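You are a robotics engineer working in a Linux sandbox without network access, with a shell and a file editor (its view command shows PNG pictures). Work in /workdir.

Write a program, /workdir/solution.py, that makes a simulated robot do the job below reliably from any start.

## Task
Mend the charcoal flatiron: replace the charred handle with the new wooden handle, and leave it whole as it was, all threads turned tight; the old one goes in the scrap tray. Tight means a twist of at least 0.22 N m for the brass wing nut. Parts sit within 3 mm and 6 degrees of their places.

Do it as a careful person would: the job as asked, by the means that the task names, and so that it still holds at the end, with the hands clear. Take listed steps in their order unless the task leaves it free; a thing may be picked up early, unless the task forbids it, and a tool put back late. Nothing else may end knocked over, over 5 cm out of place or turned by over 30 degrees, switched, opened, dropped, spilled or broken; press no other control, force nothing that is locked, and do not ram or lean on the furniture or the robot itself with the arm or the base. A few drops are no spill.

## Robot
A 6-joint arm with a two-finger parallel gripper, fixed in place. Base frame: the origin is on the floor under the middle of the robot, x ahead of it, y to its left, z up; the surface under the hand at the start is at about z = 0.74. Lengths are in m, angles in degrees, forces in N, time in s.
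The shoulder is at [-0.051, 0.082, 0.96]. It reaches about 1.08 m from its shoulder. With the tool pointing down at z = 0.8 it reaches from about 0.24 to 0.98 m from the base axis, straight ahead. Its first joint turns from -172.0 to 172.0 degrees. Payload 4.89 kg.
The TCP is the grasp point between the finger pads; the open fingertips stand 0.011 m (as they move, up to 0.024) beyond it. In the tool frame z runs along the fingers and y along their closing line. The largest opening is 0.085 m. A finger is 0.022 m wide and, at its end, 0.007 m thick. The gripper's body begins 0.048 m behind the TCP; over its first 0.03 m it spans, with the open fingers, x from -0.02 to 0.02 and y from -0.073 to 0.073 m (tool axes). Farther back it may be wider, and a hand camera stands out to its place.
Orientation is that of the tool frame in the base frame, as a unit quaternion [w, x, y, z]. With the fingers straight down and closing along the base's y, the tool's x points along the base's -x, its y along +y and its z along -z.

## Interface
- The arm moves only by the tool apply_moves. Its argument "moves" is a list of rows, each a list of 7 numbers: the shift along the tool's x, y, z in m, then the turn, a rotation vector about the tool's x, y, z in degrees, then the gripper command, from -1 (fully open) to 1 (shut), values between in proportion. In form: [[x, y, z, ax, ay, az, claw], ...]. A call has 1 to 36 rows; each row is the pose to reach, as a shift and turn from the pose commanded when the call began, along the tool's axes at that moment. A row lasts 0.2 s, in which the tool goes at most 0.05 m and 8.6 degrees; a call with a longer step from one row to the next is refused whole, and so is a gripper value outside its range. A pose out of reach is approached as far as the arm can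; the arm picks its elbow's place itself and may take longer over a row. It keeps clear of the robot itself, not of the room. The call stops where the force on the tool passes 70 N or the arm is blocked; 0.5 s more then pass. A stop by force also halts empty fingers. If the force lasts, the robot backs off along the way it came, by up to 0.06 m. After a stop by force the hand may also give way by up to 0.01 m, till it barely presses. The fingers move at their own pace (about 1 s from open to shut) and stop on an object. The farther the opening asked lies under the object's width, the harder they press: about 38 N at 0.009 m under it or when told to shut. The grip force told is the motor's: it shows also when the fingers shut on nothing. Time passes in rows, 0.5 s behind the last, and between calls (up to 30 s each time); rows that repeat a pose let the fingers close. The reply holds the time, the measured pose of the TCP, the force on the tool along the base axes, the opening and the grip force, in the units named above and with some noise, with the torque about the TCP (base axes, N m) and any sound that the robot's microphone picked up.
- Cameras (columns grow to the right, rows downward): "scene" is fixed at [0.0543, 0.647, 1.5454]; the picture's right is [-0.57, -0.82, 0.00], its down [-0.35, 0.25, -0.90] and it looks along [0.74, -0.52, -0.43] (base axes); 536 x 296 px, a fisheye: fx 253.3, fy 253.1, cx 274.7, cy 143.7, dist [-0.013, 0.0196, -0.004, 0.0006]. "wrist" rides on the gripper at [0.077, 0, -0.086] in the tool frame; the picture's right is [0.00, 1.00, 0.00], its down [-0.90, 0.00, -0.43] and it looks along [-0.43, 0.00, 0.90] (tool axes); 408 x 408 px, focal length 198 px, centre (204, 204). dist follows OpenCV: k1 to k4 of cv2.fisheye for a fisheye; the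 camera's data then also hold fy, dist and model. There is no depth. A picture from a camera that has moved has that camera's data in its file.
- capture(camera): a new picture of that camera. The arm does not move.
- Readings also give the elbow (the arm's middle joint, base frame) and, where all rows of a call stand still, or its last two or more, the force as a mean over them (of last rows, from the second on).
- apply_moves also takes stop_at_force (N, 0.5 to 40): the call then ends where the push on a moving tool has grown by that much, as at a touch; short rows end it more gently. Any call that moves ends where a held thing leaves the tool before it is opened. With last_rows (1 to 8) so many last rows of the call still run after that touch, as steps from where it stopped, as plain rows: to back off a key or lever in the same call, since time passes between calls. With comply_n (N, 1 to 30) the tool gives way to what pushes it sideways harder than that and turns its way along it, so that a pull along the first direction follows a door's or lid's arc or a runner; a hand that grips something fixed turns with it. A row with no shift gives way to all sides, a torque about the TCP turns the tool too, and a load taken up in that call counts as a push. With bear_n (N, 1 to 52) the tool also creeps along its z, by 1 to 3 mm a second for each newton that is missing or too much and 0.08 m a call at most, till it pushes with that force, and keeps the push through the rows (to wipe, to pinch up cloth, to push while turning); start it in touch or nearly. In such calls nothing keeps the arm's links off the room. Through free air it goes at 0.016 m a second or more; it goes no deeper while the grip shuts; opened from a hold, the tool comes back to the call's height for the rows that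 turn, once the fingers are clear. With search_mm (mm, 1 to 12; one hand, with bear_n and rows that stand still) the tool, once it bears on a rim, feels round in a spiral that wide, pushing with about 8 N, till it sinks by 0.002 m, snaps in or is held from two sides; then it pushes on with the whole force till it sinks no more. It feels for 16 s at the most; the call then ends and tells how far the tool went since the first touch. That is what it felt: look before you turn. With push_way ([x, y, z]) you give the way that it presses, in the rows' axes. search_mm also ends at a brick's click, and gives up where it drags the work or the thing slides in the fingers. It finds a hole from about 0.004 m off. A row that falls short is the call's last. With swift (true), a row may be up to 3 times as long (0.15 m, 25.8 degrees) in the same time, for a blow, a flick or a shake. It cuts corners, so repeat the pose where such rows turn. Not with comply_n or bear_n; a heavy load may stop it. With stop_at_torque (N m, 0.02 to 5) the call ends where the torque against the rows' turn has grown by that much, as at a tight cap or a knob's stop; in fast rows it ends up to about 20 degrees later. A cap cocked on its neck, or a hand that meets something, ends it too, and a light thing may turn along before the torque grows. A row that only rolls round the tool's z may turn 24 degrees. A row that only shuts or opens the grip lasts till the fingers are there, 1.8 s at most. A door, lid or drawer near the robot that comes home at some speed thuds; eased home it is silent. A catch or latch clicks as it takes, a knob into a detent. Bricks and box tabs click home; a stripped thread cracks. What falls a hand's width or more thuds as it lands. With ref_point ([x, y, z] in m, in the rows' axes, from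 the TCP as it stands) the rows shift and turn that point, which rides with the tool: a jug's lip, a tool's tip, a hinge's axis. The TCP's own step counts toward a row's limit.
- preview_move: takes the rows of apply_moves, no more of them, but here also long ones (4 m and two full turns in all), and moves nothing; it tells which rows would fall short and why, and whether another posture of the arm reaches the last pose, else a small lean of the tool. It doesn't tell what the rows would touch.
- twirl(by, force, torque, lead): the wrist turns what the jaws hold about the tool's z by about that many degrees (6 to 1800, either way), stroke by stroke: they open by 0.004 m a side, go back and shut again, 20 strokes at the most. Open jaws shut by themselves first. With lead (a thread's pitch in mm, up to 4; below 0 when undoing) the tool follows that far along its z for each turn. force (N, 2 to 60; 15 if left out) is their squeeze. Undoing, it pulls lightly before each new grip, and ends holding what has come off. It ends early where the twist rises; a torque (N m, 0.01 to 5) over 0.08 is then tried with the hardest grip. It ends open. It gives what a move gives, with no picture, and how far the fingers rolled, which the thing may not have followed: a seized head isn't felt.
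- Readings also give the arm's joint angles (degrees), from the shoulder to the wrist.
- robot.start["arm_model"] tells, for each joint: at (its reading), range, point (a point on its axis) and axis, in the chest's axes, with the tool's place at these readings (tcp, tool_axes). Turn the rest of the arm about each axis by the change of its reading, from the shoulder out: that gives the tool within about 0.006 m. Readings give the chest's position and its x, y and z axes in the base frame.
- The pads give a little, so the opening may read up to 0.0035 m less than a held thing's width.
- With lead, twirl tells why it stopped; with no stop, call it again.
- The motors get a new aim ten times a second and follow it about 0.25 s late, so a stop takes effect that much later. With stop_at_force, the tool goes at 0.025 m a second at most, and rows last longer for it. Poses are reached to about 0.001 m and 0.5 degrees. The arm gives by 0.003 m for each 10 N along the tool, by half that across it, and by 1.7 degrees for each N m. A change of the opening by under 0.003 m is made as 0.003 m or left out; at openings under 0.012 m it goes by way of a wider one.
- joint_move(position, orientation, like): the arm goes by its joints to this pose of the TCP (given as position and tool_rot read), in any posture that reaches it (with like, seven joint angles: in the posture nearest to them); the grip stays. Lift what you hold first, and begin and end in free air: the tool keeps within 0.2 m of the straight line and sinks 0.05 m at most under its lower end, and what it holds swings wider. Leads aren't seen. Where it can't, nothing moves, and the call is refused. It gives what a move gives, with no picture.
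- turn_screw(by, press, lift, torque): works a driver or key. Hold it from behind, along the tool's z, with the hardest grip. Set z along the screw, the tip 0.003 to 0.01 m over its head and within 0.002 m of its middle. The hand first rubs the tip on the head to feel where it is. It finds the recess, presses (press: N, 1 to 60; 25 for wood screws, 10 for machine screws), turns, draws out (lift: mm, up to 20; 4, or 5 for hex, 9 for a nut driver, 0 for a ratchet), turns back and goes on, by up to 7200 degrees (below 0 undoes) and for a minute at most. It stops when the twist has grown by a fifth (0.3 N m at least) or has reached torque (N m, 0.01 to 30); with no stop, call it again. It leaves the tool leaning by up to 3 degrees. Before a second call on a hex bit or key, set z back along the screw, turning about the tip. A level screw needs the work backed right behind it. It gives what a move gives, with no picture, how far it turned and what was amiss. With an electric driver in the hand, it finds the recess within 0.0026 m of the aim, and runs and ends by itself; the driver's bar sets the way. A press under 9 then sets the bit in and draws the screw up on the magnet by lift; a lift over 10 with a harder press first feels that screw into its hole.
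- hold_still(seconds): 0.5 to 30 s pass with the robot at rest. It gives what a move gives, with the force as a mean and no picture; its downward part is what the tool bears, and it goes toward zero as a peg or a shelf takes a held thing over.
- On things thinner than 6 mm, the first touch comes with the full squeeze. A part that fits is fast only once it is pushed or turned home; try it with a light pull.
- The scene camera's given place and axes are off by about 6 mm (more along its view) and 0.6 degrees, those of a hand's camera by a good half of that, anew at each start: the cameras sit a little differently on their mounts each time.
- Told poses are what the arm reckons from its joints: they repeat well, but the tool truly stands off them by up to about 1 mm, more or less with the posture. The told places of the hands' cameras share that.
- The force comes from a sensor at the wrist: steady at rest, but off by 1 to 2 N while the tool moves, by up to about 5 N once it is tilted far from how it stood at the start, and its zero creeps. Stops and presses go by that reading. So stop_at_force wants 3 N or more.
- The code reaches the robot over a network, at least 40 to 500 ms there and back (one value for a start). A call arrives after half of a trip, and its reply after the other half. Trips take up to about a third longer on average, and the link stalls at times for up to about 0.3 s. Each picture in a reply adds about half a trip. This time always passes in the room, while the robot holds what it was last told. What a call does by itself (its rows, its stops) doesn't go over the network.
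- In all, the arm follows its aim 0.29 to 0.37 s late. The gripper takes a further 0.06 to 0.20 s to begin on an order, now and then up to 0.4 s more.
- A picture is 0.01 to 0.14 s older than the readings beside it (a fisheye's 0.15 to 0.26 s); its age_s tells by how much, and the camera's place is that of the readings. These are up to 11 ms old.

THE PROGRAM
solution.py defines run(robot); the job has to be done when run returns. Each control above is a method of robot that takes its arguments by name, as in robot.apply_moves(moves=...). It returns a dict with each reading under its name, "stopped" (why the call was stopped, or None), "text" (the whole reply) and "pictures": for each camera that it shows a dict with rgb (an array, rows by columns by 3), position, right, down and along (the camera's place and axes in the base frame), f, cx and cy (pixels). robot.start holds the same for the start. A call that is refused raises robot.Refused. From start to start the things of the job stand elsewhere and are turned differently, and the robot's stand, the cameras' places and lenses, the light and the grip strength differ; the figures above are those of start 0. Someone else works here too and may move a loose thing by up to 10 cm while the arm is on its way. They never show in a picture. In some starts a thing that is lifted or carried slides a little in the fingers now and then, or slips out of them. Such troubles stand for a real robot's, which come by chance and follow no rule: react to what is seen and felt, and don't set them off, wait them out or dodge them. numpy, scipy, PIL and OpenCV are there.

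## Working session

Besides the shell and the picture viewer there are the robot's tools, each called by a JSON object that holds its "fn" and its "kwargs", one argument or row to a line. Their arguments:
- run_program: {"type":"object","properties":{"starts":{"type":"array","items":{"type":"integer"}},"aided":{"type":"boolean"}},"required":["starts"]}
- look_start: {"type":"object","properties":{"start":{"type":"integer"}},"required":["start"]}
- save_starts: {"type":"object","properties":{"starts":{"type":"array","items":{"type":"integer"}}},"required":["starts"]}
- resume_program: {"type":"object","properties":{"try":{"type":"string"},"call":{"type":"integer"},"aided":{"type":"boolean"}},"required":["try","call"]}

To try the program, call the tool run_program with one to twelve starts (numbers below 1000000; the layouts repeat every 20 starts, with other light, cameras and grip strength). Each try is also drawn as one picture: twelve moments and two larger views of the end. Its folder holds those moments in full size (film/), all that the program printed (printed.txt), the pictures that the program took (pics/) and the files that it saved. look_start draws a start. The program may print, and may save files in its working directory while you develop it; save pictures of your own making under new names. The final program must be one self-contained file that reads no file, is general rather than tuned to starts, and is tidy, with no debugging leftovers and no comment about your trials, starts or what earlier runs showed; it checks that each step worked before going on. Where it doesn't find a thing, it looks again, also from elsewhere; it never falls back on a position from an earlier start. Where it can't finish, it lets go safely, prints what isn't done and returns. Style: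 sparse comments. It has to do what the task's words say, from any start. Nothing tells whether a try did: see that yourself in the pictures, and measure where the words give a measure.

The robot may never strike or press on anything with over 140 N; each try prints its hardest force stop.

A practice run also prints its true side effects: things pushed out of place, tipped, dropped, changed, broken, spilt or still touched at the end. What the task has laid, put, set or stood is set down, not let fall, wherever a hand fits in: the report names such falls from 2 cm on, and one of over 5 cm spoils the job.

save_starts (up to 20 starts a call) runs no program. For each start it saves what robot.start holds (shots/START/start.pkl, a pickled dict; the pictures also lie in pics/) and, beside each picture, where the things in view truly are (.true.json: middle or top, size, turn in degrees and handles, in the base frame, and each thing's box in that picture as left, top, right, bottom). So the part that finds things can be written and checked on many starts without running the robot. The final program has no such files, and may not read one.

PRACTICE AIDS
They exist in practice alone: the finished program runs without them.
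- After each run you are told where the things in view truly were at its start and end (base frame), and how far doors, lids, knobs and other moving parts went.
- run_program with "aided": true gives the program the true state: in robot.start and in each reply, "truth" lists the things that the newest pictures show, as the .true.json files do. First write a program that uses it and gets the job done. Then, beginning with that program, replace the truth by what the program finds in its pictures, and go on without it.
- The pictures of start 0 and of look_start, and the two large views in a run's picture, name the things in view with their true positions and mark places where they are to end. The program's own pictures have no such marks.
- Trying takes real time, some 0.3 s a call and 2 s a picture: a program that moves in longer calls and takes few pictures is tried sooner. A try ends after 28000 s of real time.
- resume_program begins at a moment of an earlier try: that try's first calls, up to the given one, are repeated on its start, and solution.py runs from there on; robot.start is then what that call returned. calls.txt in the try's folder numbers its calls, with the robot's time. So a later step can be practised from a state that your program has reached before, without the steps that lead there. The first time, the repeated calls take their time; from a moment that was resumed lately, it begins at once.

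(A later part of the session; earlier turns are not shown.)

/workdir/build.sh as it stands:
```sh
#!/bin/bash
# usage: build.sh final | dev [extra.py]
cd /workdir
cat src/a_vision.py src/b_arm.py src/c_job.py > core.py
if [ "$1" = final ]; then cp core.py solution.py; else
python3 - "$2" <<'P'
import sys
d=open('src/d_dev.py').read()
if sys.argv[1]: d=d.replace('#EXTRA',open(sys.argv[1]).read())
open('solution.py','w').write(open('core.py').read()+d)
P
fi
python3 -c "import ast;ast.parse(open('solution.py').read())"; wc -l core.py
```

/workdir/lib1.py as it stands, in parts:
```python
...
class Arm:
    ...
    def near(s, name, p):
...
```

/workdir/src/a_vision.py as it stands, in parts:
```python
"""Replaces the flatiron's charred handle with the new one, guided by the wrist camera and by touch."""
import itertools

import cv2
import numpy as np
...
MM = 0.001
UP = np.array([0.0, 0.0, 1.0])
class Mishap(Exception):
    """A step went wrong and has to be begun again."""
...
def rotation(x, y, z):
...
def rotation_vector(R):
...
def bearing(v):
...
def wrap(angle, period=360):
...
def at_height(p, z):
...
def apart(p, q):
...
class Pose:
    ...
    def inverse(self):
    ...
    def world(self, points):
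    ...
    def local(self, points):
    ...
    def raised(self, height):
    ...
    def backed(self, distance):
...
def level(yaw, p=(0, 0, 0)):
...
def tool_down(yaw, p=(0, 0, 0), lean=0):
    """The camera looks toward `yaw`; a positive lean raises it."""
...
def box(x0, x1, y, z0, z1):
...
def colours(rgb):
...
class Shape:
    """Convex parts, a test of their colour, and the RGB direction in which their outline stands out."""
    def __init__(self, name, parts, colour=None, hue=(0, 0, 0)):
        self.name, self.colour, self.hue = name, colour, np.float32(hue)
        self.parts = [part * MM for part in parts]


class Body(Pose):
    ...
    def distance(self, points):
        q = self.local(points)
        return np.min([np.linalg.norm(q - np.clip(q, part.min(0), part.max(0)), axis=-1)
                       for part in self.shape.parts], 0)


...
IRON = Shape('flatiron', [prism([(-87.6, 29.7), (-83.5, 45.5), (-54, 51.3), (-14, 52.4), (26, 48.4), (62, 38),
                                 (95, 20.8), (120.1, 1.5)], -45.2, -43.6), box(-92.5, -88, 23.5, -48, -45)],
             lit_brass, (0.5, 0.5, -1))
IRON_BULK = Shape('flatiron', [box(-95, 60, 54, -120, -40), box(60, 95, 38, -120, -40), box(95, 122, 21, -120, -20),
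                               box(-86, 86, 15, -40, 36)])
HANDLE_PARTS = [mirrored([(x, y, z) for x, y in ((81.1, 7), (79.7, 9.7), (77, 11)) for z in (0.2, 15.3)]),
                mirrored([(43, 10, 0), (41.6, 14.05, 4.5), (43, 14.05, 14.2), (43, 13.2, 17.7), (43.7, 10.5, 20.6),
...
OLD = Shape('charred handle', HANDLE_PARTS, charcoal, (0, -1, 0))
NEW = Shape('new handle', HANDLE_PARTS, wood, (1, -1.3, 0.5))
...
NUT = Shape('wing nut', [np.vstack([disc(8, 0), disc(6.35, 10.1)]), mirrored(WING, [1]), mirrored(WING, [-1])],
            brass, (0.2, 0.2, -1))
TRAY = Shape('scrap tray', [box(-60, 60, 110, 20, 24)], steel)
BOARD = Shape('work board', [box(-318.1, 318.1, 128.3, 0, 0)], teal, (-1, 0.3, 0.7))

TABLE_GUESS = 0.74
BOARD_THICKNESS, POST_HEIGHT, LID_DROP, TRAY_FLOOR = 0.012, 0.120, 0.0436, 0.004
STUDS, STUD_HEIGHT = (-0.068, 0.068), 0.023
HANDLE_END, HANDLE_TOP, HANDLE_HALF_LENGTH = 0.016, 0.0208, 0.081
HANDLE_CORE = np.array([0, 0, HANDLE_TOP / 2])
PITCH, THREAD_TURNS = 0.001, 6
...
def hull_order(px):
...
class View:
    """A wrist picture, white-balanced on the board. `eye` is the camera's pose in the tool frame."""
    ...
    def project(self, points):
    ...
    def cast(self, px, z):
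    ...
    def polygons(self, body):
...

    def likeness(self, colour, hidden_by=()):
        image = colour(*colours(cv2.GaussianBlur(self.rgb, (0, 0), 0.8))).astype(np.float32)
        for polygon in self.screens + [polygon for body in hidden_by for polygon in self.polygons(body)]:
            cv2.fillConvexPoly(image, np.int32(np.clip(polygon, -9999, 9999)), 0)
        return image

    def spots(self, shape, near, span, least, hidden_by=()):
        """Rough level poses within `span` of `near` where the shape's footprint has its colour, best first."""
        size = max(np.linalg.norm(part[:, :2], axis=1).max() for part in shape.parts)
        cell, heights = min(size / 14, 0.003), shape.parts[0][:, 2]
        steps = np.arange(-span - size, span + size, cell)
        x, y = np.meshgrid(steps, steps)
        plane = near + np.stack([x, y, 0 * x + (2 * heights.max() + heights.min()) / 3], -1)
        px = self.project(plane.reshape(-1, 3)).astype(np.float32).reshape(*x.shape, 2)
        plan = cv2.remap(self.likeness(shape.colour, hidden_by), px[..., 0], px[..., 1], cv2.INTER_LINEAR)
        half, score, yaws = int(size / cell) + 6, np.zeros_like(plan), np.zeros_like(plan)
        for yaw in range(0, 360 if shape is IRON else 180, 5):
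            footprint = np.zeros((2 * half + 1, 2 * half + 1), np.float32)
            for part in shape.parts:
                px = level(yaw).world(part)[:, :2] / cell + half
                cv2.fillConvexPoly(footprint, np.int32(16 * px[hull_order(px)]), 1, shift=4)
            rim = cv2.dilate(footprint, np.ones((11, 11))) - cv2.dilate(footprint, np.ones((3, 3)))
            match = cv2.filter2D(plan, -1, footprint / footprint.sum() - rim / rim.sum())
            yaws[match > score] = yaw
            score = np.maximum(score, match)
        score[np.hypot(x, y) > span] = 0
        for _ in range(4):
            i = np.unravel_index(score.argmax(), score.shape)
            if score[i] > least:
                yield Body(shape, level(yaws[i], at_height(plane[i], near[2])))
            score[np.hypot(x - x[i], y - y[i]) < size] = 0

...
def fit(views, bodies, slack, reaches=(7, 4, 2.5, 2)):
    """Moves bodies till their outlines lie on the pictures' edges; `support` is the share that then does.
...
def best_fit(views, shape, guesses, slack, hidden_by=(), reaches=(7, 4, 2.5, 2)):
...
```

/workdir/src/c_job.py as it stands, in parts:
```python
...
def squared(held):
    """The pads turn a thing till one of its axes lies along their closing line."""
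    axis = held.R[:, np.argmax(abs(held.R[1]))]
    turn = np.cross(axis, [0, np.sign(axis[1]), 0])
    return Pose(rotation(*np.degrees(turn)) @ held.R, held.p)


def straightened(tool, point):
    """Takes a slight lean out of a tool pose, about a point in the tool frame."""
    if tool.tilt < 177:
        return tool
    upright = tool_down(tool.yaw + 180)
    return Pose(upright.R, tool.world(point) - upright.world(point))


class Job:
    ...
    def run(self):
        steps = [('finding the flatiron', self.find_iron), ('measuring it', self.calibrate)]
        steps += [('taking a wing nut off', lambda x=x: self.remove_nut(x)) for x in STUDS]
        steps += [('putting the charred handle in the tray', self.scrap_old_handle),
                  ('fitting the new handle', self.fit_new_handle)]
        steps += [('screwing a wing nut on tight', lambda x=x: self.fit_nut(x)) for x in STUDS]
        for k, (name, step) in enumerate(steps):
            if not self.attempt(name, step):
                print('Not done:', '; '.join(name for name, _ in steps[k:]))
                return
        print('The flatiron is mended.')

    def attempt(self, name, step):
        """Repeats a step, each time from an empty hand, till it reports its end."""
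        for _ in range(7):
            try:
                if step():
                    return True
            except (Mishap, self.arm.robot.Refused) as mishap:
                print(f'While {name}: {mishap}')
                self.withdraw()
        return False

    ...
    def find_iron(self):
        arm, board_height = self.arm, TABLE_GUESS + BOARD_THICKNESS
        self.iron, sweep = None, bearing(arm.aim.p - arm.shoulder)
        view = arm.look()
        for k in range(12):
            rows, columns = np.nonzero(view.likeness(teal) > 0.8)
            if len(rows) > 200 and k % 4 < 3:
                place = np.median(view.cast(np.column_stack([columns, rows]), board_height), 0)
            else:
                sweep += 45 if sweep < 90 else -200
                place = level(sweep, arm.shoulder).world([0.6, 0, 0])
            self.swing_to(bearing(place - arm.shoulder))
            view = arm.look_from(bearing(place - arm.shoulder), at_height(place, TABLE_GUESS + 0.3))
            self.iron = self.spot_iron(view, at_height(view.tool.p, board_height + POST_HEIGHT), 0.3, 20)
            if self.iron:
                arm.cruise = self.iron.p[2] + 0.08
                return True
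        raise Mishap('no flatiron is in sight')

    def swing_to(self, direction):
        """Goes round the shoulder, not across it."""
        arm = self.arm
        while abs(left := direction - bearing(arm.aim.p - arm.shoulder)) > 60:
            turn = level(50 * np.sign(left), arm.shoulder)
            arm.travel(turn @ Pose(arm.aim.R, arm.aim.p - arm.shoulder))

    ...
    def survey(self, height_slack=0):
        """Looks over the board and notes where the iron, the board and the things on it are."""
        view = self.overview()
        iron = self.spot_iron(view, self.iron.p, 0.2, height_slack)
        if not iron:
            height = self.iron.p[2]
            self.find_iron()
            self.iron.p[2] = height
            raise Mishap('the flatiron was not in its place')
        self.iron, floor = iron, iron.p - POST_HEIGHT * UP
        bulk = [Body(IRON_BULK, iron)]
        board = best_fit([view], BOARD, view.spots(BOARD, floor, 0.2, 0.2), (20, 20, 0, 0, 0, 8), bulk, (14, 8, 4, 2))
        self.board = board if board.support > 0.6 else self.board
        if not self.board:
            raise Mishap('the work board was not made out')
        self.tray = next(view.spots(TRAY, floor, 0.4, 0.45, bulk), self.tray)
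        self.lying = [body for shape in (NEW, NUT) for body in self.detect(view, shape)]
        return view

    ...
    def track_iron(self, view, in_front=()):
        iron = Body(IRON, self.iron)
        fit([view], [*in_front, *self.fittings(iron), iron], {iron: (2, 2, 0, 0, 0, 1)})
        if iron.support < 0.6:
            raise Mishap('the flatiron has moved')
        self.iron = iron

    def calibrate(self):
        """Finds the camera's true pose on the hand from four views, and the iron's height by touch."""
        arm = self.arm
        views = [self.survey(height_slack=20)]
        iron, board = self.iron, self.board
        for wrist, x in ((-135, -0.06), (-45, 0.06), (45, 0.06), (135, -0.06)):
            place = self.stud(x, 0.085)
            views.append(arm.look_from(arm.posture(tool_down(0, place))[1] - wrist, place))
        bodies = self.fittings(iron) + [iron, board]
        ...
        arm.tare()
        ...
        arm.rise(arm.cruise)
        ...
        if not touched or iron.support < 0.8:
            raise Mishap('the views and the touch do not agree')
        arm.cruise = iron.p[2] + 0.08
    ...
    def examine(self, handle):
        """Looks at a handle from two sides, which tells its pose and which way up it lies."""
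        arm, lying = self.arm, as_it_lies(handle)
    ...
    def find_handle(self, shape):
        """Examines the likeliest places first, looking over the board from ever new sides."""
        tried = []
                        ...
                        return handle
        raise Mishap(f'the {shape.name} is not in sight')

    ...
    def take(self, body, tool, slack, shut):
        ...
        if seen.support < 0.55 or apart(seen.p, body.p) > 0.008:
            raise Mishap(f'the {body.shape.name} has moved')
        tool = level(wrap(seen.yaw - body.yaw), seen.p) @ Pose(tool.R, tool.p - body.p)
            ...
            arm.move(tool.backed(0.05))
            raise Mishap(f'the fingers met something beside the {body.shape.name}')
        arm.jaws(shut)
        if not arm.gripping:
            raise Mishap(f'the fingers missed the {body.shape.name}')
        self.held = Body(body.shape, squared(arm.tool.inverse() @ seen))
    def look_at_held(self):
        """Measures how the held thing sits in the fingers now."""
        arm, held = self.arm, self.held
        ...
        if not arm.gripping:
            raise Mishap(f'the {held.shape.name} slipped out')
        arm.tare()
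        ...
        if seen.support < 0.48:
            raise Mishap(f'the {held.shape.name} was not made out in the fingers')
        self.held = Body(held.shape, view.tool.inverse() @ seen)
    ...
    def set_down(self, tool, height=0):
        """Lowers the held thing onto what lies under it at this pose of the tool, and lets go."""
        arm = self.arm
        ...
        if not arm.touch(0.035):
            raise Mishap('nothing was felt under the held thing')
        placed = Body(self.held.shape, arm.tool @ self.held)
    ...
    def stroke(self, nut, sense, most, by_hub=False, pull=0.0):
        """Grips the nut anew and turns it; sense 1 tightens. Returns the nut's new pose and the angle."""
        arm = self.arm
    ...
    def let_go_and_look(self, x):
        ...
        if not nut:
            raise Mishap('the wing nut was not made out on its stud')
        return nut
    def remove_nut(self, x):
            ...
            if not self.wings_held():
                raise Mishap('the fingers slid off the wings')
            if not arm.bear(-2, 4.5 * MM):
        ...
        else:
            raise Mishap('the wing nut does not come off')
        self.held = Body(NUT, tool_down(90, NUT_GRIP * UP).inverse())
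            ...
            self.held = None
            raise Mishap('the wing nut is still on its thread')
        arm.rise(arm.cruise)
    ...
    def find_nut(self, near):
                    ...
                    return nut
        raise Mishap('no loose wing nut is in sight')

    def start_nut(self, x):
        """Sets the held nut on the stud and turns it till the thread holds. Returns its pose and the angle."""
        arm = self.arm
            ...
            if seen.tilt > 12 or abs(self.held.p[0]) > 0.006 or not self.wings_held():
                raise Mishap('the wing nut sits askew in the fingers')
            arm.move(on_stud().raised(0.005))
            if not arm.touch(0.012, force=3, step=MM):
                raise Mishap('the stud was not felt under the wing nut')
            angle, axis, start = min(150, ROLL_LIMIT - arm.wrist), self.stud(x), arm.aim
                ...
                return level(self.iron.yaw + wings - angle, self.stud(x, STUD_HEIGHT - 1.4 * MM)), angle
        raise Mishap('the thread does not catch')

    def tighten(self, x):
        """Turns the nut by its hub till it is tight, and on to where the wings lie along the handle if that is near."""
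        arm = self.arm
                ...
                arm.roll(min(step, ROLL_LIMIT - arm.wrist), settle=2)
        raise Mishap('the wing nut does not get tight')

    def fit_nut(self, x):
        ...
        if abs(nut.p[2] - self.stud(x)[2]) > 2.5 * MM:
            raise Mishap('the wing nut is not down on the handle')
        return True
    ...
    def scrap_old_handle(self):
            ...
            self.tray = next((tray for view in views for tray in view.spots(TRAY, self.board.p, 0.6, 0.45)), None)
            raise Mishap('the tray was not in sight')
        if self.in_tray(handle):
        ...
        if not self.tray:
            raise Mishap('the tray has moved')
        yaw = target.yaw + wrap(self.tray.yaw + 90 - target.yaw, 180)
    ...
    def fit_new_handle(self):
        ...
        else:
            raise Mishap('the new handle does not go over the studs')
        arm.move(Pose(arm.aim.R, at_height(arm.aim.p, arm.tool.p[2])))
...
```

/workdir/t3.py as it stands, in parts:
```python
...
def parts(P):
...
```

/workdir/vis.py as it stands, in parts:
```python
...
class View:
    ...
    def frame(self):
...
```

View /workdir/my/m.png

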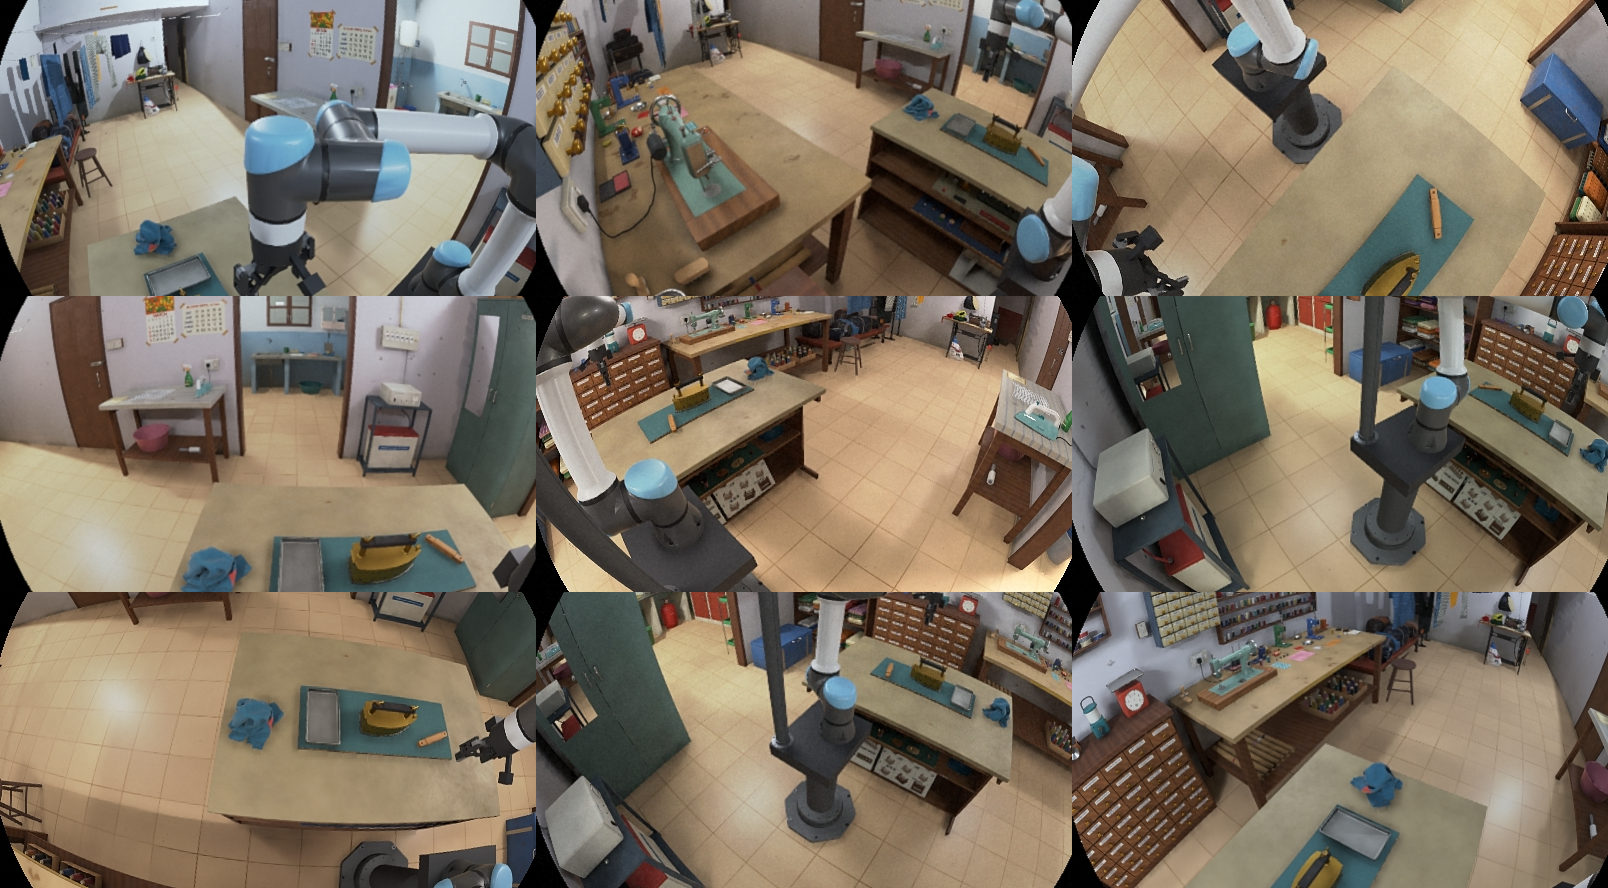

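```bash
cd /workdir && cp -r src src_v1 && python3 - <<'E'
s=open('src/a_vision.py').read()
def rep(a,b,n=1):
    global s
    assert s.count(a)==n,(a,s.count(a))
    s=s.replace(a,b)
rep('''import itertools

import cv2''','''from contextlib import suppress
from itertools import islice, product

import cv2''')
rep('''        self.parts = [part * MM for part in parts]
''','''        self.parts = [part * MM for part in parts]
        self.low, self.high = (np.array([end(part, 0) for part in self.parts]) for end in (np.min, np.max))
''')
rep('''        q = self.local(points)
        return np.min([np.linalg.norm(q - np.clip(q, part.min(0), part.max(0)), axis=-1)
                       for part in self.shape.parts], 0)
''','''        q = self.local(points)[..., None, :]
        return np.linalg.norm(q - np.clip(q, self.shape.low, self.shape.high), axis=-1).min(-1)

    def covers(self, points, margin=0.0):
        return np.all(abs(self.local(points)[..., :2]) < self.shape.high.max(0)[:2] - margin)
''')
rep('''IRON_BULK = Shape('flatiron', [box(-95, 60, 54, -120, -40), box(60, 95, 38, -120, -40), box(95, 122, 21, -120, -20),
                               box(-86, 86, 15, -40, 36)])
''','''FIXTURES = Shape('posts and latch', [box(97, 122, 12, -60, -20)] + [part + [x, 0, 0] for x in (-68, 68) for part in (
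    box(-13, 13, 13, -44, -38), box(-9, 9, 9, -44, 16), box(-18, 18, 14, 16, 34))])
HULL = Shape('hull', [box(x0, x1, y, -120, -43.6) for x0, x1, y in (
    (-94, -84, 42), (-84, 30, 53), (30, 50, 48), (50, 66, 42), (66, 82, 36), (82, 98, 28), (98, 121, 19))])
''')
rep('''TRAY = Shape('scrap tray', [box(-60, 60, 110, 20, 24)], steel)
''','''TRAY = Shape('scrap tray', [box(-60, 60, 110, 20, 24)], steel)
TRAY_WALLS = Shape('walls', [box(x - 3, x + 3, 111, 0, 24) for x in (-58, 58)]
                   + [box(-60, 60, 3, 0, 24) + [0, y, 0] for y in (-108, 108)])
''')
rep('''HANDLE_END, HANDLE_TOP, HANDLE_HALF_LENGTH = 0.016, 0.0208, 0.081
''','''HANDLE_END, HANDLE_TOP, HANDLE_WIDTH, HANDLE_HALF_LENGTH = 0.016, 0.0208, 0.028, 0.081
''')
rep('''    def likeness(self, colour, hidden_by=()):
        image = colour(*colours(cv2.GaussianBlur(self.rgb, (0, 0), 0.8))).astype(np.float32)
        for polygon in self.screens + [polygon for body in hidden_by for polygon in self.polygons(body)]:
            cv2.fillConvexPoly(image, np.int32(np.clip(polygon, -9999, 9999)), 0)
        return image

    def spots(self, shape, near, span, least, hidden_by=()):
        """Rough level poses within `span` of `near` where the shape's footprint has its colour, best first."""
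        size = max(np.linalg.norm(part[:, :2], axis=1).max() for part in shape.parts)
        cell, heights = min(size / 14, 0.003), shape.parts[0][:, 2]
        steps = np.arange(-span - size, span + size, cell)
        x, y = np.meshgrid(steps, steps)
        plane = near + np.stack([x, y, 0 * x + (2 * heights.max() + heights.min()) / 3], -1)
        px = self.project(plane.reshape(-1, 3)).astype(np.float32).reshape(*x.shape, 2)
        plan = cv2.remap(self.likeness(shape.colour, hidden_by), px[..., 0], px[..., 1], cv2.INTER_LINEAR)
''','''    def masked(self, image, hidden_by):
        image, hidden = np.float32(image), np.zeros(image.shape, np.uint8)
        for polygon in self.screens + [polygon for body in hidden_by for polygon in self.polygons(body)]:
            cv2.fillConvexPoly(hidden, np.int32(np.clip(polygon, -9999, 9999)), 1)
        return image * (1 - cv2.dilate(hidden, np.ones((5, 5))))

    def likeness(self, colour, hidden_by=()):
        return self.masked(colour(*colours(cv2.GaussianBlur(self.rgb, (0, 0), 0.8))), hidden_by)

    def sample(self, image, points):
        px = self.project(points.reshape(-1, 3)).astype(np.float32).reshape(*points.shape[:2], 2)
        return cv2.remap(image, px[..., 0], px[..., 1], cv2.INTER_LINEAR)

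    def spots(self, shape, near, span, least, hidden_by=()):
        """Rough level poses within `span` (x, y) of `near` where the shape's footprint has its colour, best first."""
        size = max(np.linalg.norm(part[:, :2], axis=1).max() for part in shape.parts)
        cell, heights = min(size / 14, 0.003), shape.parts[0][:, 2]
        x, y = np.meshgrid(*(np.arange(-half - size, half + size, cell) for half in span))
        plane = near.world(np.stack([x, y, 0 * x + (2 * heights.max() + heights.min()) / 3], -1))
        plan = self.sample(self.likeness(shape.colour, hidden_by), plane)
''')
rep('''        score[np.hypot(x, y) > span] = 0
        for _ in range(4):
            i = np.unravel_index(score.argmax(), score.shape)
            if score[i] > least:
                yield Body(shape, level(yaws[i], at_height(plane[i], near[2])))
''','''        score[(abs(x) > span[0]) | (abs(y) > span[1])] = 0
        for _ in range(6):
            i = np.unravel_index(score.argmax(), score.shape)
            if score[i] > least:
                yield Body(shape, near @ level(yaws[i], [x[i], y[i], 0]))
''')
s+='''

def trace_handle(views, handle, hidden_by):
    """Shifts and turns a handle till its middle line has the handle's colour in all views."""
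    images = [cv2.GaussianBlur(view.likeness(handle.shape.colour, hidden_by), (0, 0), 4) for view in views]
    along, random = np.linspace(-1, 1, 25)[:, None] * HANDLE_HALF_LENGTH, np.random.default_rng(0)
    mean, spread = np.r_[handle.world(HANDLE_CORE), handle.R[:, 0]], np.diag([0.025] * 3 + [0.3] * 3) ** 2
    for _ in range(14):
        lines = random.multivariate_normal(mean, spread, 3000)
        lines[:, 3:] /= np.linalg.norm(lines[:, 3:], axis=1)[:, None]
        points = lines[:, None, :3] + along * lines[:, None, 3:]
        score = np.prod([view.sample(image, points) + 0.2 for view, image in zip(views, images)], 0).sum(1)
        best = lines[np.argsort(-score)[:80]]
        mean, spread = best.mean(0), 1.5 * np.cov(best.T)
    R = Rotation.align_vectors([mean[3:]], [handle.R[:, 0]])[0].as_matrix() @ handle.R
    return Pose(R, mean[:3] - R @ HANDLE_CORE)


def rolled(handle, angle):
    R = rotation(angle, 0, 0)
    return handle @ Pose(R, HANDLE_CORE - R @ HANDLE_CORE)
'''
open('src/a_vision.py','w').write(s)
E
cat > src/b_arm.py <<'E'


# ---------------------------------------------------------------- the arm

SHUT, PINCH, WIDE, WIDER, FULL = 0.0, 0.026, 0.047, 0.056, 0.085
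FINGERTIP = 0.024
ROLL_LIMIT = 168


def jaw(width):
    return float(np.clip(1 - 2 * width / FULL, -1, 1))


def roll_steps(start, end):
    return np.linspace(start, end, int(abs(end - start) / 23) + 2)[1:]


def between(a, b, step=0.04, extra_turn=0):
    """The poses from a to b, a row apart."""
    turn = wrap(b.yaw - a.yaw) + extra_turn
    rest = rotation_vector(a.R.T @ rotation(0, 0, -turn) @ b.R)
    n = int(max(np.linalg.norm(b.p - a.p) / step, (abs(turn) + np.linalg.norm(rest)) / 8.2)) + 1
    for t in np.arange(1, n + 1) / n:
        yield Pose(rotation(0, 0, t * turn) @ a.R @ rotation(*t * rest), a.p + t * (b.p - a.p))


def hand_balls(width):
    """Rows of x, y, z and radius that fill the fingers, the gripper and its camera."""
    half = width / MM / 2
    tip = FINGERTIP / MM - 13 * ((half - 6) / 36.5) ** 2
    finger = [(half + 4, tip - 5, 5), (half + 4, tip - 18, 5), (half + 6, tip - 31, 7), (half + 18, tip - 46, 12),
              (half / 2 + 42, -55, 13), (57, -78, 14), (20, -66, 16)]
    body = [(0, 0, -105, 40), (0, 0, -150, 42), (0, 0, -195, 45), (0, 0, -242, 58), (77, 0, -92, 28), (45, 0, -115, 25)]
    return np.array([(x, side * y, z, r) for y, z, r in finger for x in (-6, 6) for side in (-1, 1)] + body) * MM


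class Arm:
    """Keeps track of the commanded pose (`aim`), which the rows of each call start from."""

    def __init__(self, robot):
        self.robot, self.reading = robot, robot.start
        self.aim, self.width, self.zero = self.tool, FULL, np.zeros(3)
        self.shoulder = np.add(robot.start['chest position'], robot.start['arm_model']['point'][0])
        picture = robot.start['pictures']['wrist']
        axes = Rotation.from_matrix(np.column_stack([picture[key] for key in ('right', 'down', 'along')]))
        self.eye = self.tool.inverse() @ Pose(axes.as_matrix(), picture['position'])

    @property
    def tool(self):
        w, x, y, z = self.reading['tool_rot']
        return Pose(Rotation.from_quat([x, y, z, w]).as_matrix(), self.reading['position'])

    @property
    def force(self):
        return self.reading.get('mean force', self.reading['contact_force']) - self.zero

    @property
    def twist(self):
        return self.reading['moment'][2]

    @property
    def wrist(self):
        return self.reading['joint angles'][-1]

    @property
    def opening(self):
        return self.reading['opening']

    @property
    def gripping(self):
        return self.reading['grip_force'] > 10 and self.opening > 0.003

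    def tare(self):
        self.zero = self.zero + self.force

    def posture(self, pose):
        """The places of the first wrist joint and of the forearm's end, and the last joint's angle."""
        z = pose.R[:, 2]
        wrist = pose.p - 0.242 * z - self.shoulder
        swing = bearing(wrist) - np.degrees(np.arcsin(0.1333 / max(np.hypot(*wrist[:2]), 0.14)))
        across = level(swing).R[:, 1]
        link = np.cross(z, across) / np.linalg.norm(np.cross(z, across))
        angle = np.degrees(np.arctan2(z @ np.cross(pose.R[:, 0], link), -link @ pose.R[:, 0]))
        joint = self.shoulder + wrist - 0.0997 * link
        return joint, joint - 0.1333 * across, angle

    def roll_at(self, pose):
        return self.posture(pose)[2]

    def reaches(self, pose):
        _, end, angle = self.posture(pose)
        return np.linalg.norm(end - self.shoulder) < 0.803 and abs(angle) < ROLL_LIMIT + 3

    def balls(self, pose, width):
        balls = hand_balls(width)
        return np.vstack([pose.world(balls[:, :3]), self.posture(pose)[:2]]), np.r_[balls[:, 3], 0.065, 0.065]

    def run(self, rows, **options):
        """Returns why a call with options was stopped, if it was."""
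        self.reading = self.robot.apply_moves(moves=[[*map(float, row[:6]), jaw(row[6])] for row in rows], **options)
        *last, self.width = rows[-1]
        shift, stopped = np.array(last[:3], float), self.reading['stopped']
        if not stopped:
            self.aim = self.aim @ Pose(rotation(*last[3:]), shift)
        elif "row's line" in self.reading['text'] and shift @ shift > MM ** 2:
            done = shift @ self.aim.local(self.tool.p) / (shift @ shift)
            self.aim = self.aim @ Pose(rotation(*done * np.array(last[3:])), done * shift)
        else:
            self.aim = self.tool
        if stopped and not options:
            raise Mishap(stopped)
        return stopped

    def follow(self, path, width=None, **options):
        width, start = self.width if width is None else width, self.aim
        for part in np.array_split(path, (len(path) + 19) // 20):
            steps = [self.aim.inverse() @ pose for pose in part]
            if stopped := self.run([[*step.p, *rotation_vector(step.R), width] for step in steps], **options):
                return stopped
        if np.linalg.norm(self.aim.p - start.p) > 0.03 and not options:
            error = self.aim.inverse() @ self.tool
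            if np.linalg.norm(error.p) > 0.006:
                self.aim = self.tool
                raise Mishap('the arm fell short')
            self.aim = self.aim @ Pose(rotation(*rotation_vector(error.R) / 4), error.p / 4)

    def move(self, pose, width=None, step=0.04, settle=0, **options):
        return self.follow([*between(self.aim, pose, step)] + [pose] * settle, width, **options)

    def roll(self, angle, settle=0):
        self.run([[0, 0, 0, 0, 0, a, self.width] for a in [*roll_steps(0, angle)] + [angle] * settle])

    def jaws(self, width):
        self.run([[0, 0, 0, 0, 0, 0, width]] * 3)

    def bear(self, force, limit):
        """Steps down till the tool bears this force, or up if it is a pull; False if it doesn't within the limit."""
        for _ in range(round(limit / (1.5 * MM))):
            if self.force[2] / force > 1:
                break
            self.move(self.aim.raised(-np.sign(force) * 1.5 * MM), settle=3)
        return self.force[2] / force > 1

    def touch(self, depth, force=2.5, step=1.5 * MM):
        """Lowers the tool by at most `depth`, till it bears on something."""
        goal, held = self.aim.raised(-depth), self.gripping
        for _ in range(5):
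            self.move(goal, step=step, settle=2, stop_at_force=force + 1.5)
            if held and not self.gripping:
                raise Mishap('the held thing slipped out')
            if self.bear(force, 4.5 * MM):
                return True
            if self.aim.p[2] < goal.p[2] + MM:
                break
        return False

    def look(self):
        self.reading = self.robot.hold_still(seconds=0.5)
        picture = self.robot.capture(camera='wrist')['pictures']['wrist']
        return View(picture, self.tool, self.opening, self.eye)
E
cat > src/c_bench.py <<'E'


# ---------------------------------------------------------------- finding, picking and placing

LOOSE = (8, 8, 8, 8, 8, 8)
BOARD_SURROUNDS = (0.49, 0.30)


def low_grip(yaw, lean=0, p=(0, 0, 0)):
    """The tool with its pads over a point of a surface and its fingertips just clear of it."""
    R = tool_down(yaw, lean=lean).R
    dip = FINGERTIP * np.cos(np.radians(lean)) + 0.011 * abs(np.sin(np.radians(lean)))
    return Pose(R, at_height(-0.015 * R[:, 2], dip + 0.002) + p)


def base_of(body, up=UP):
    """The frame of the face that a thing would lie on, in the thing's own frame."""
    if body.shape is NUT:
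        return Pose()
    roll = max((0, 90, 180, 270), key=lambda roll: body.R @ rotation(roll, 0, 0) @ UP @ up)
    return rolled(Pose(), roll) @ Pose(p=(HANDLE_TOP - HANDLE_WIDTH) / 2 * UP * (roll % 180 > 0))


def centre(body):
    return body.world(HANDLE_CORE)


def stands(handle):
    return abs(handle.R[2, 0]) > 0.95


def squared(held):
    """The pads turn a thing till one of its axes lies along their closing line."""
    axis = held.R[:, np.argmax(abs(held.R[1]))]
    turn = np.cross(axis, [0, np.sign(axis[1]), 0])
    return Pose(rotation(*np.degrees(turn)) @ held.R, held.p)


def straightened(tool, point):
    """Takes a slight lean out of a tool pose, about a point in the tool frame."""
    if tool.tilt < 177:
        return tool
    upright = tool_down(tool.yaw + 180)
    return Pose(upright.R, tool.world(point) - upright.world(point))


def eased(tool):
    return tool if tool.tilt > 148 else tool_down(tool.yaw + 180, tool.p)


class Bench:
    """What is known of the things on the table, and the hand's ways of seeing and moving them."""

    def __init__(self, robot):
        self.arm = Arm(robot)
        self.iron = self.board = self.tray = None
        self.loose = []
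        self.held = None  # a body in the tool frame

    def stud(self, x, height=HANDLE_END):
        return self.iron.world([x, 0, height])

    def fittings(self, iron):
        return [Body(NUT, iron @ Pose(p=[x, 0, HANDLE_END])) for x in STUDS] + [Body(OLD, iron)]

    def bulk(self):
        return [Body(HULL, self.iron), Body(FIXTURES, self.iron)]

    def hiding(self, body):
        return self.bulk() if body.p[2] < self.iron.p[2] - LID_DROP - 0.015 else []

    def outward(self):
        across = self.iron.R[:, 1]
        return across * np.sign(across @ (self.iron.p - self.arm.shoulder))

    def floor_at(self, p):
        step = TRAY_FLOOR if self.tray and self.tray.covers(p) else 0 if self.board.covers(p) else -BOARD_THICKNESS
        return at_height(p, self.board.p[2] + step)

    def others(self, body):
        return [other for other in self.loose
                if not body or other.shape is not body.shape or (body.shape is NUT and apart(other.p, body.p) > 0.02)]

    def note(self, body):
        self.loose = self.others(body) + [body]

    # ------------------------------------------------------------ getting about

    def clearance(self, points, besides=None):
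        things = self.bulk() + self.others(besides) + ([Body(TRAY_WALLS, self.tray)] if self.tray else [])
        return np.min([thing.distance(points) for thing in things], 0)

    def room(self, tool, width, besides=None):
        """The least gaps from the hand and its load to the things around, and to the table or board."""
        points, radii = self.arm.balls(tool, width)
        if not self.board:
            return 1, tool.p[2] - TABLE_GUESS - 0.25
        floor = np.minimum(points[:, 2] - self.board.p[2] + BOARD_THICKNESS, self.board.distance(points)) - radii
        if self.held:
            line = np.linspace(-1, 1, 9)[:, None] * [self.held.shape.high[:, 0].max() - 0.012, 0, 0] + HANDLE_CORE
            points, radii = np.vstack([points, (tool @ self.held).world(line)]), np.r_[radii, [0.015] * 9]
        return np.min(self.clearance(points, besides) - radii), floor.min()

    def passable(self, tool, width):
        load = (tool @ self.held).world(np.vstack(self.held.shape.parts))[:, 2].min() if self.held else np.inf
        return (self.arm.reaches(tool) and min(self.room(tool, width)) > 0.025
                and (not self.held or load > self.board.p[2] + 0.025))

    def travel(self, goal, width=None):
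        """Up, across and down to the goal, by the lowest way that is clear."""
        arm, start = self.arm, self.arm.aim
        if np.linalg.norm(goal.p - start.p) < 0.02 and np.linalg.norm(rotation_vector(start.R.T @ goal.R)) < 15:
            return arm.move(goal, width)
        widest = max(arm.opening, width or 0)
        ends = [[end for end in (pose.raised(0.02 * k) for k in range(16))
                 if all(self.passable(step, widest) for step in [end, *between(end, eased(end))])]
                for pose in (start, goal)]
        for a, b in sorted(product(*ends), key=lambda pair: pair[0].p[2] + pair[1].p[2]):
            for extra_turn in (0, -360 * np.sign(wrap(b.yaw - a.yaw))):
                if all(self.passable(step, widest) for step in between(eased(a), eased(b), 0.04, extra_turn)):
                    if a.p[2] > start.p[2]:
                        arm.move(a)
                    arm.follow([*between(a, eased(a)), *between(eased(a), eased(b), 0.04, extra_turn),
                                *between(eased(b), b)], width)
                    return b.p[2] > goal.p[2] and arm.move(goal)
        raise Mishap('there is no clear way for the hand')

    def choose(self, options, width, besides=None):
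        """Of (cost, tool poses, anything more), the cheapest that the hand gets to, if there is one."""
        best, least = None, np.inf
        for option in sorted(options, key=lambda option: option[0]):
            cost, tools = option[:2]
            if cost >= least:
                break
            way = [tool.backed(back).raised(lift) for back, lift in ((0, 0), (0.025, 0), (0.05, 0), (0.05, 0.06))
                   for tool in tools]
            if all(self.arm.reaches(pose) for pose in way):
                things, floor = np.min([self.room(pose, width, besides) for pose in way], 0)
                cost += 40 * max(0, 0.015 - things)
                if things > 0 and floor > -0.001 and cost < least:
                    best, least = option[1:], cost
        return best

    # ------------------------------------------------------------ looking

    def look_from(self, yaw, p, width=FULL):
        """Looks down from as near to this place as the arm reaches."""
        arm, pose = self.arm, tool_down(yaw, p)
        for _ in range(60):
            if abs(arm.roll_at(pose)) > ROLL_LIMIT:
                pose = pose @ level(-15 * np.sign(arm.roll_at(pose)))
            elif not arm.reaches(pose):
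                pose.p[:2] += 0.02 * (arm.shoulder - pose.p)[:2]
        self.travel(pose, width)
        return arm.look()

    def look_at(self, point, yaw, slant, distance):
        """Looks at a point toward about this yaw and slant from the vertical, along a free line of sight."""
        options = []
        for swing, tip, back in product(range(-180, 180, 20), {slant, min(slant, 30), 15, 0}, (0, 0.04, 0.09, 0.15)):
            sight = rotation(0, 0, yaw + swing) @ rotation(0, -tip, 0) @ UP * (distance + back)
            tool = tool_down(yaw + swing, lean=min(0, 20 - tip))
            tool.p = point + sight - tool.R @ self.arm.eye.p
            blocked = Body(HULL, self.iron).distance(point + np.linspace(0.1, 1, 20)[:, None] * sight).min() < 0.003
            options.append((abs(swing) / 90 + abs(slant - tip) / 40 + 6 * back + 3 * blocked, [tool]))
        if not (best := self.choose(options, FULL)):
            raise Mishap('there is no place to look from')
        self.travel(best[0][0], FULL)
        return self.arm.look()

    def spot_iron(self, view, near, span, height_slack):
        for iron in view.spots(IRON, Pose(p=near), (span, span), 0.35):
            fit([view], self.fittings(iron) + [iron], {iron: (10, 10, height_slack, 0, 0, 8)}, (10, 6, 4))
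            fit([view], self.fittings(iron) + [iron], {iron: (3, 3, height_slack, 0, 0, 2)}, (4, 2))
            if iron.support > 0.7:
                return iron

    def find_iron(self):
        arm, board_height = self.arm, TABLE_GUESS + BOARD_THICKNESS
        sweep, view = bearing(arm.aim.p - arm.shoulder), arm.look()
        for k in range(12):
            rows, columns = np.nonzero(view.likeness(teal) > 0.8)
            if len(rows) > 200 and k % 4 < 3:
                place = np.median(view.cast(np.column_stack([columns, rows]), board_height), 0)
            else:
                sweep += 45 if sweep < 90 else -200
                place = level(sweep, arm.shoulder).world([0.6, 0, 0])
            self.swing_to(bearing(place - arm.shoulder))
            view = self.look_from(bearing(place - arm.shoulder), at_height(place, TABLE_GUESS + 0.3))
            if iron := self.spot_iron(view, at_height(view.tool.p, board_height + POST_HEIGHT), 0.3, 20):
                self.iron = iron
                return True
        raise Mishap('no flatiron is in sight')

    def swing_to(self, direction):
        """Goes round the shoulder, not across it."""
        arm = self.arm
        while abs(left := direction - bearing(arm.aim.p - arm.shoulder)) > 60:
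            turn = level(50 * np.sign(left), arm.shoulder)
            self.travel(turn @ Pose(arm.aim.R, arm.aim.p - arm.shoulder))

    def overview(self, along=0.0, across=0.0):
        outward = self.outward()
        return self.look_from(bearing(outward), self.iron.world([along, 0, 0.168]) + (across - 0.03) * outward)

    def survey(self, height_slack=0):
        """Looks over the board and notes where the iron, the board and the things on it are."""
        view = self.overview()
        iron = self.spot_iron(view, self.iron.p, 0.2, height_slack)
        if not iron:
            height = self.iron.p[2]
            self.find_iron()
            self.iron.p[2] = height
            raise Mishap('the flatiron was not in its place')
        self.iron, floor = iron, iron.raised(-POST_HEIGHT)
        guesses = islice(view.spots(BOARD, floor, (0.2, 0.2), 0.2), 1)
        board = best_fit([view], BOARD, guesses, (20, 20, 0, 0, 0, 8), self.bulk(), (14, 8, 4, 2))
        self.board = board if board.support > 0.6 else self.board
        if not self.board:
            raise Mishap('the work board was not made out')
        self.tray = next(self.detect(view, TRAY, 0.45), self.tray)
        for nut in self.detect(view, NUT):
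            self.note(nut)
        if not any(stands(body) or self.seated(body) for body in self.loose if body.shape is NEW):
            for handle in islice(self.detect(view, NEW), 1):
                self.note(handle)
        return view

    def overviews(self):
        yield self.survey()
        for along, across in ((0.2, 0), (0.15, 0.14), (-0.15, 0.14), (-0.2, 0), (-0.1, -0.14), (0.15, -0.14)):
            yield self.overview(along, across)

    def detect(self, view, shape, least=0.28):
        return view.spots(shape, self.board, BOARD_SURROUNDS, least, self.bulk())

    def track_iron(self, view, in_front=()):
        iron = Body(IRON, self.iron)
        fit([view], [*in_front, *self.fittings(iron), iron], {iron: (2, 2, 0, 0, 0, 1)})
        if iron.support < 0.6:
            raise Mishap('the flatiron has moved')
        self.iron = iron

    def calibrate(self):
        """Finds the camera's true pose on the hand from four views, and the iron's height by touch."""
        arm = self.arm
        views = [self.survey(height_slack=20)]
        iron, board = self.iron, self.board
        for wrist, x in ((-135, -0.06), (-45, 0.06), (45, 0.06), (135, -0.06)):
            place = self.stud(x, 0.085)
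            views.append(self.look_from(arm.roll_at(tool_down(0, place)) - wrist, place))
        bodies = self.fittings(iron) + [iron, board]
        fit(views, bodies, {iron: (8, 8, 8, 0, 0, 3), board: (8, 8, 8, 0, 0, 3), arm.eye: (5, 5, 2, 1, 1, 1)})
        above = Pose(arm.aim.R, self.stud(0, 0.085))
        arm.move(above, SHUT)
        arm.move(Pose(above.R, self.stud(0, HANDLE_TOP + FINGERTIP + 0.018)), settle=3)
        arm.tare()
        touched = arm.touch(0.036)
        height = arm.tool.p[2] - HANDLE_TOP - FINGERTIP - 0.0004
        arm.move(above)
        if touched:
            iron.p[2], board.p[2] = height, height - POST_HEIGHT
            fit(views, bodies, {iron: (8, 8, 0, 0, 0, 3), board: (8, 8, 0, 0, 0, 3), arm.eye: (5, 5, 9, 1, 1, 1)})
        if not touched or iron.support < 0.8:
            raise Mishap('the views and the touch do not agree')
        self.loose = [Body(OLD, iron)]
        return True

    def seated(self, handle):
        ends = self.iron.local(handle.world([[x, 0, 0] for x in STUDS]))
        return handle.tilt < 12 and np.all(abs(abs(ends) - [STUDS[1], 0, 0]) < 3 * MM)

    def examine_handle(self, handle):
        """Looks at a handle from two sides, which tells its pose and which way up it lies."""
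        away = bearing(handle.p - self.arm.shoulder)
        yaw = away + wrap(bearing(handle.R[:, 2 if stands(handle) else 0]) - away, 180)
        views = [self.look_at(centre(handle), yaw + side, 45, 0.18) for side in (-60, 60)]
        traced = trace_handle(views, handle, self.hiding(handle))
        guesses = [rolled(pose, angle) for pose in (traced, handle) for angle in range(0, 360, 45)]
        return best_fit(views, handle.shape, guesses, LOOSE, self.hiding(traced))

    def find_handle(self, shape):
        """Examines the likeliest places first, looking over the board from ever new sides."""
        tried = []
        for view in self.overviews():
            guesses = [body for body in self.loose if body.shape is shape] + list(self.detect(view, shape))
            for drop in (0, LID_DROP):
                guesses += islice(view.spots(shape, self.iron.raised(-drop), (0.07, 0.05), 0.3), 1)
            fitted = [best_fit([view], shape, [guess], LOOSE, self.hiding(guess)) for guess in guesses]
            for _, guess in sorted(zip(fitted, guesses), key=lambda pair: -pair[0].support)[:3]:
                if all(np.linalg.norm(centre(guess) - p) > 0.02 for p in tried):
                    tried.append(centre(guess))
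                    handle = self.examine_handle(guess)
                    if handle.support > 0.68:
                        self.note(handle)
                        return handle
        raise Mishap(f'the {shape.name} is not in sight')

    def examine_nut(self, rough):
        """Looks closely at a brass spot. Gives the nut there, upright or on its side, or None."""
        floor = Pose(p=self.floor_at(rough.p))
        view = self.look_at(rough.p, bearing(rough.p - self.arm.shoulder), 15, 0.15)
        self.loose = self.others(rough)
        for spot in view.spots(NUT, floor, (0.025, 0.025), 0.25, self.bulk()):
            p = self.floor_at(spot.p)
            guesses = [level(yaw, p) for yaw in range(0, 180, 20)]
            upright = best_fit([view], NUT, guesses, (4, 4, 0, 0, 0, 12), self.bulk())
            guesses = [level(yaw, p) @ Pose(rotation(99, 0, 0), [0, 0.007, 0.0079]) for yaw in range(0, 360, 20)]
            fallen = best_fit([view], NUT, guesses, (4, 0, 4, 0, 12, 4), self.bulk())
            self.note(max(upright, fallen, key=lambda nut: nut.support))
            return self.loose[-1]

    def nut_on_lid(self):
        return None

    def nut_on(self, x, view):
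        guesses = [level(self.iron.yaw + yaw, self.stud(x, HANDLE_END + lift))
                   for yaw in range(0, 180, 20) for lift in (0, 0.005)]
        nut = best_fit([view], NUT, guesses, (0.4, 0.4, 2, 0, 0, 12), reaches=(5, 3, 2))
        return nut if nut.support > 0.4 else None

    def look_at_stud(self, x):
        view = self.look_from(bearing(self.outward()), self.stud(x, 0.07), WIDE)
        self.arm.tare()
        self.track_iron(view)
        return self.nut_on(x, view)

    def look_at_held(self):
        """Measures how the held thing sits in the fingers now."""
        arm, held = self.arm, self.held
        view = arm.look()
        if not arm.gripping:
            raise Mishap(f'the {held.shape.name} slipped out')
        arm.tare()
        axes = abs(held.R.T)
        slack = np.r_[axes @ [4, 1, 3], axes @ [0, 4, 1.5]]
        pads, slide = Pose(p=[0, 0, 0.015]), 0.003 if held.shape is NUT else 0.008
        seen = Body(held.shape, Pose())
        for shifts, leans in (([0], [0]), (range(-4, 5), [0, -10, 10, -22, 22])):
            guesses = [view.tool @ pads @ Pose(rotation(0, lean, 0), [slide * shift, 0, 0]) @ pads.inverse() @ held
                       for shift in shifts for lean in leans]
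            other = best_fit([view], held.shape, guesses, slack)
            seen = other if other.support > seen.support + 0.06 else seen
            if seen.support > 0.8:
                break
        if seen.support < 0.48:
            raise Mishap(f'the {held.shape.name} was not made out in the fingers')
        self.held = Body(held.shape, view.tool.inverse() @ seen)
        return view, seen

    # ------------------------------------------------------------ picking and placing

    def take(self, body, tool, shut, blind=False):
        """Grips the body with the tool at this pose, after a last look from just above it, and lifts it."""
        arm, axes = self.arm, abs(body.R.T)
        self.travel(tool.backed(0.05), WIDER if blind else WIDE)
        if not blind:
            slack = np.r_[axes @ [3, 3, 1], axes @ [0, 0, 4]]
            seen = best_fit([arm.look()], body.shape, [body], slack, self.hiding(body))
            if seen.support < 0.5 or apart(seen.p, body.p) > 0.008:
                raise Mishap(f'the {body.shape.name} has moved')
            tool, body = seen @ body.inverse() @ tool, seen
            arm.move(tool.backed(0.045))
        arm.move(tool, step=0.004, stop_at_force=6)
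        if np.linalg.norm(arm.aim.p - tool.p) > 0.012:
            raise Mishap(f'the fingers met something beside the {body.shape.name}')
        arm.jaws(shut)
        if not arm.gripping:
            raise Mishap(f'the fingers missed the {body.shape.name}')
        held = arm.tool.inverse() @ body
        self.held, self.loose = Body(body.shape, held if blind else squared(held)), self.others(body)
        self.lift()

    def lift(self):
        arm = self.arm
        way = arm.aim.raised(0.03) if arm.aim.tilt > 145 else arm.aim.backed(0.04)
        if stopped := arm.move(way, step=0.005, stop_at_force=12):
            raise Mishap(stopped)

    def set_down(self, tool):
        """Lowers the held thing onto what lies under it at this pose of the tool, and lets go."""
        arm = self.arm
        self.travel(tool.raised(0.035))
        arm.move(tool.raised(0.03), settle=3)
        arm.tare()
        if not arm.touch(0.055, step=2.5 * MM):
            raise Mishap('nothing was felt under the held thing')
        placed = Body(self.held.shape, arm.tool @ self.held)
        if arm.tool.p[2] > tool.p[2] + 0.008:
            self.loose.append(Body(NUT, Pose(p=self.floor_at(placed.p))))
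            raise Mishap('the held thing touched too early')
        self.let_go()
        self.note(placed)
        return placed

    def let_go(self):
        arm, self.held = self.arm, None
        arm.move(arm.aim.raised(0.7 * MM))
        arm.jaws(max(WIDE, arm.opening))
        arm.move(arm.aim.backed(0.06), step=0.012)

    def natural_grip(self):
        """The tool in the frame of the surface that the held thing will lie on."""
        return (self.held @ base_of(self.held, -UP)).inverse()

    def put_aside(self, grip=None, regrips=()):
        """Sets the held thing on an open part of the board, with the tool at `grip` over the place."""
        arm, grip, options = self.arm, grip or self.natural_grip(), []
        corners = Body(self.held.shape, grip @ self.held).corners() * [1, 1, 0]
        outline = np.vstack([corners[hull_order(corners[:, :2] / MM)], np.zeros(3)])
        for x, y, yaw in product(np.linspace(-0.29, 0.29, 25), np.linspace(-0.1, 0.1, 7), range(0, 360, 30)):
            place = self.board @ level(yaw, [x, y, 0])
            footprint, tool = place.world(outline), place @ grip
            if self.board.covers(footprint, 0.008) and not (self.tray and self.tray.covers(place.p)):
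                cost = (10 * max(0, 0.085 - self.clearance(footprint).min()) + apart(place.p, arm.aim.p)
                        + apart(place.p, arm.shoulder) + abs(arm.roll_at(tool) - arm.wrist) / 2000)
                options.append((cost, [tool] + [place @ regrip for regrip in regrips]))
        if not (best := self.choose(options, WIDE)):
            raise Mishap(f'there is no free place for the {self.held.shape.name}')
        self.set_down(best[0][0])

    def withdraw(self):
        """Puts down what the hand holds and takes the hand clear."""
        arm, troubles = self.arm, (Mishap, self.arm.robot.Refused)
        for _ in range(3):
            with suppress(*troubles):
                if self.held and arm.gripping:
                    self.lift()
                    with suppress(Mishap):
                        self.look_at_held()
                    if arm.gripping:
                        self.put_aside()
        with suppress(*troubles):
            if self.held and arm.gripping:
                arm.touch(arm.aim.p[2] - self.board.p[2], step=0.004)
        self.held = None
        with suppress(*troubles):
            arm.jaws(max(WIDE, arm.opening))
            if self.iron and arm.aim.p[2] < self.stud(0, 0.08)[2]:
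                arm.move(arm.aim.backed(0.05), step=0.005, stop_at_force=12)
E
cat > src/d_job.py <<'E'


# ---------------------------------------------------------------- the job

NUT_GRIP = 0.0285  # of the TCP above a nut's foot
WING_LAG = 24  # degrees that the wings trail a grip on the hub
START_ANGLE = 28  # a nut started with its wings at this angle ends tight with them along the handle
TIGHT = 0.36


class Job(Bench):
    def run(self):
        steps = [('finding the flatiron', self.find_iron), ('measuring it', self.calibrate)]
        steps += [('taking a wing nut off', lambda x=x: self.remove_nut(x)) for x in STUDS]
        steps += [('putting the charred handle in the tray', self.scrap_old_handle),
                  ('fitting the new handle', self.fit_new_handle)]
        steps += [('screwing a wing nut on tight', lambda x=x: self.fit_nut(x)) for x in STUDS]
        steps += [('checking that the charred handle lies in the tray', self.scrap_old_handle)]
        for k, (name, step) in enumerate(steps):
            if not self.attempt(name, step):
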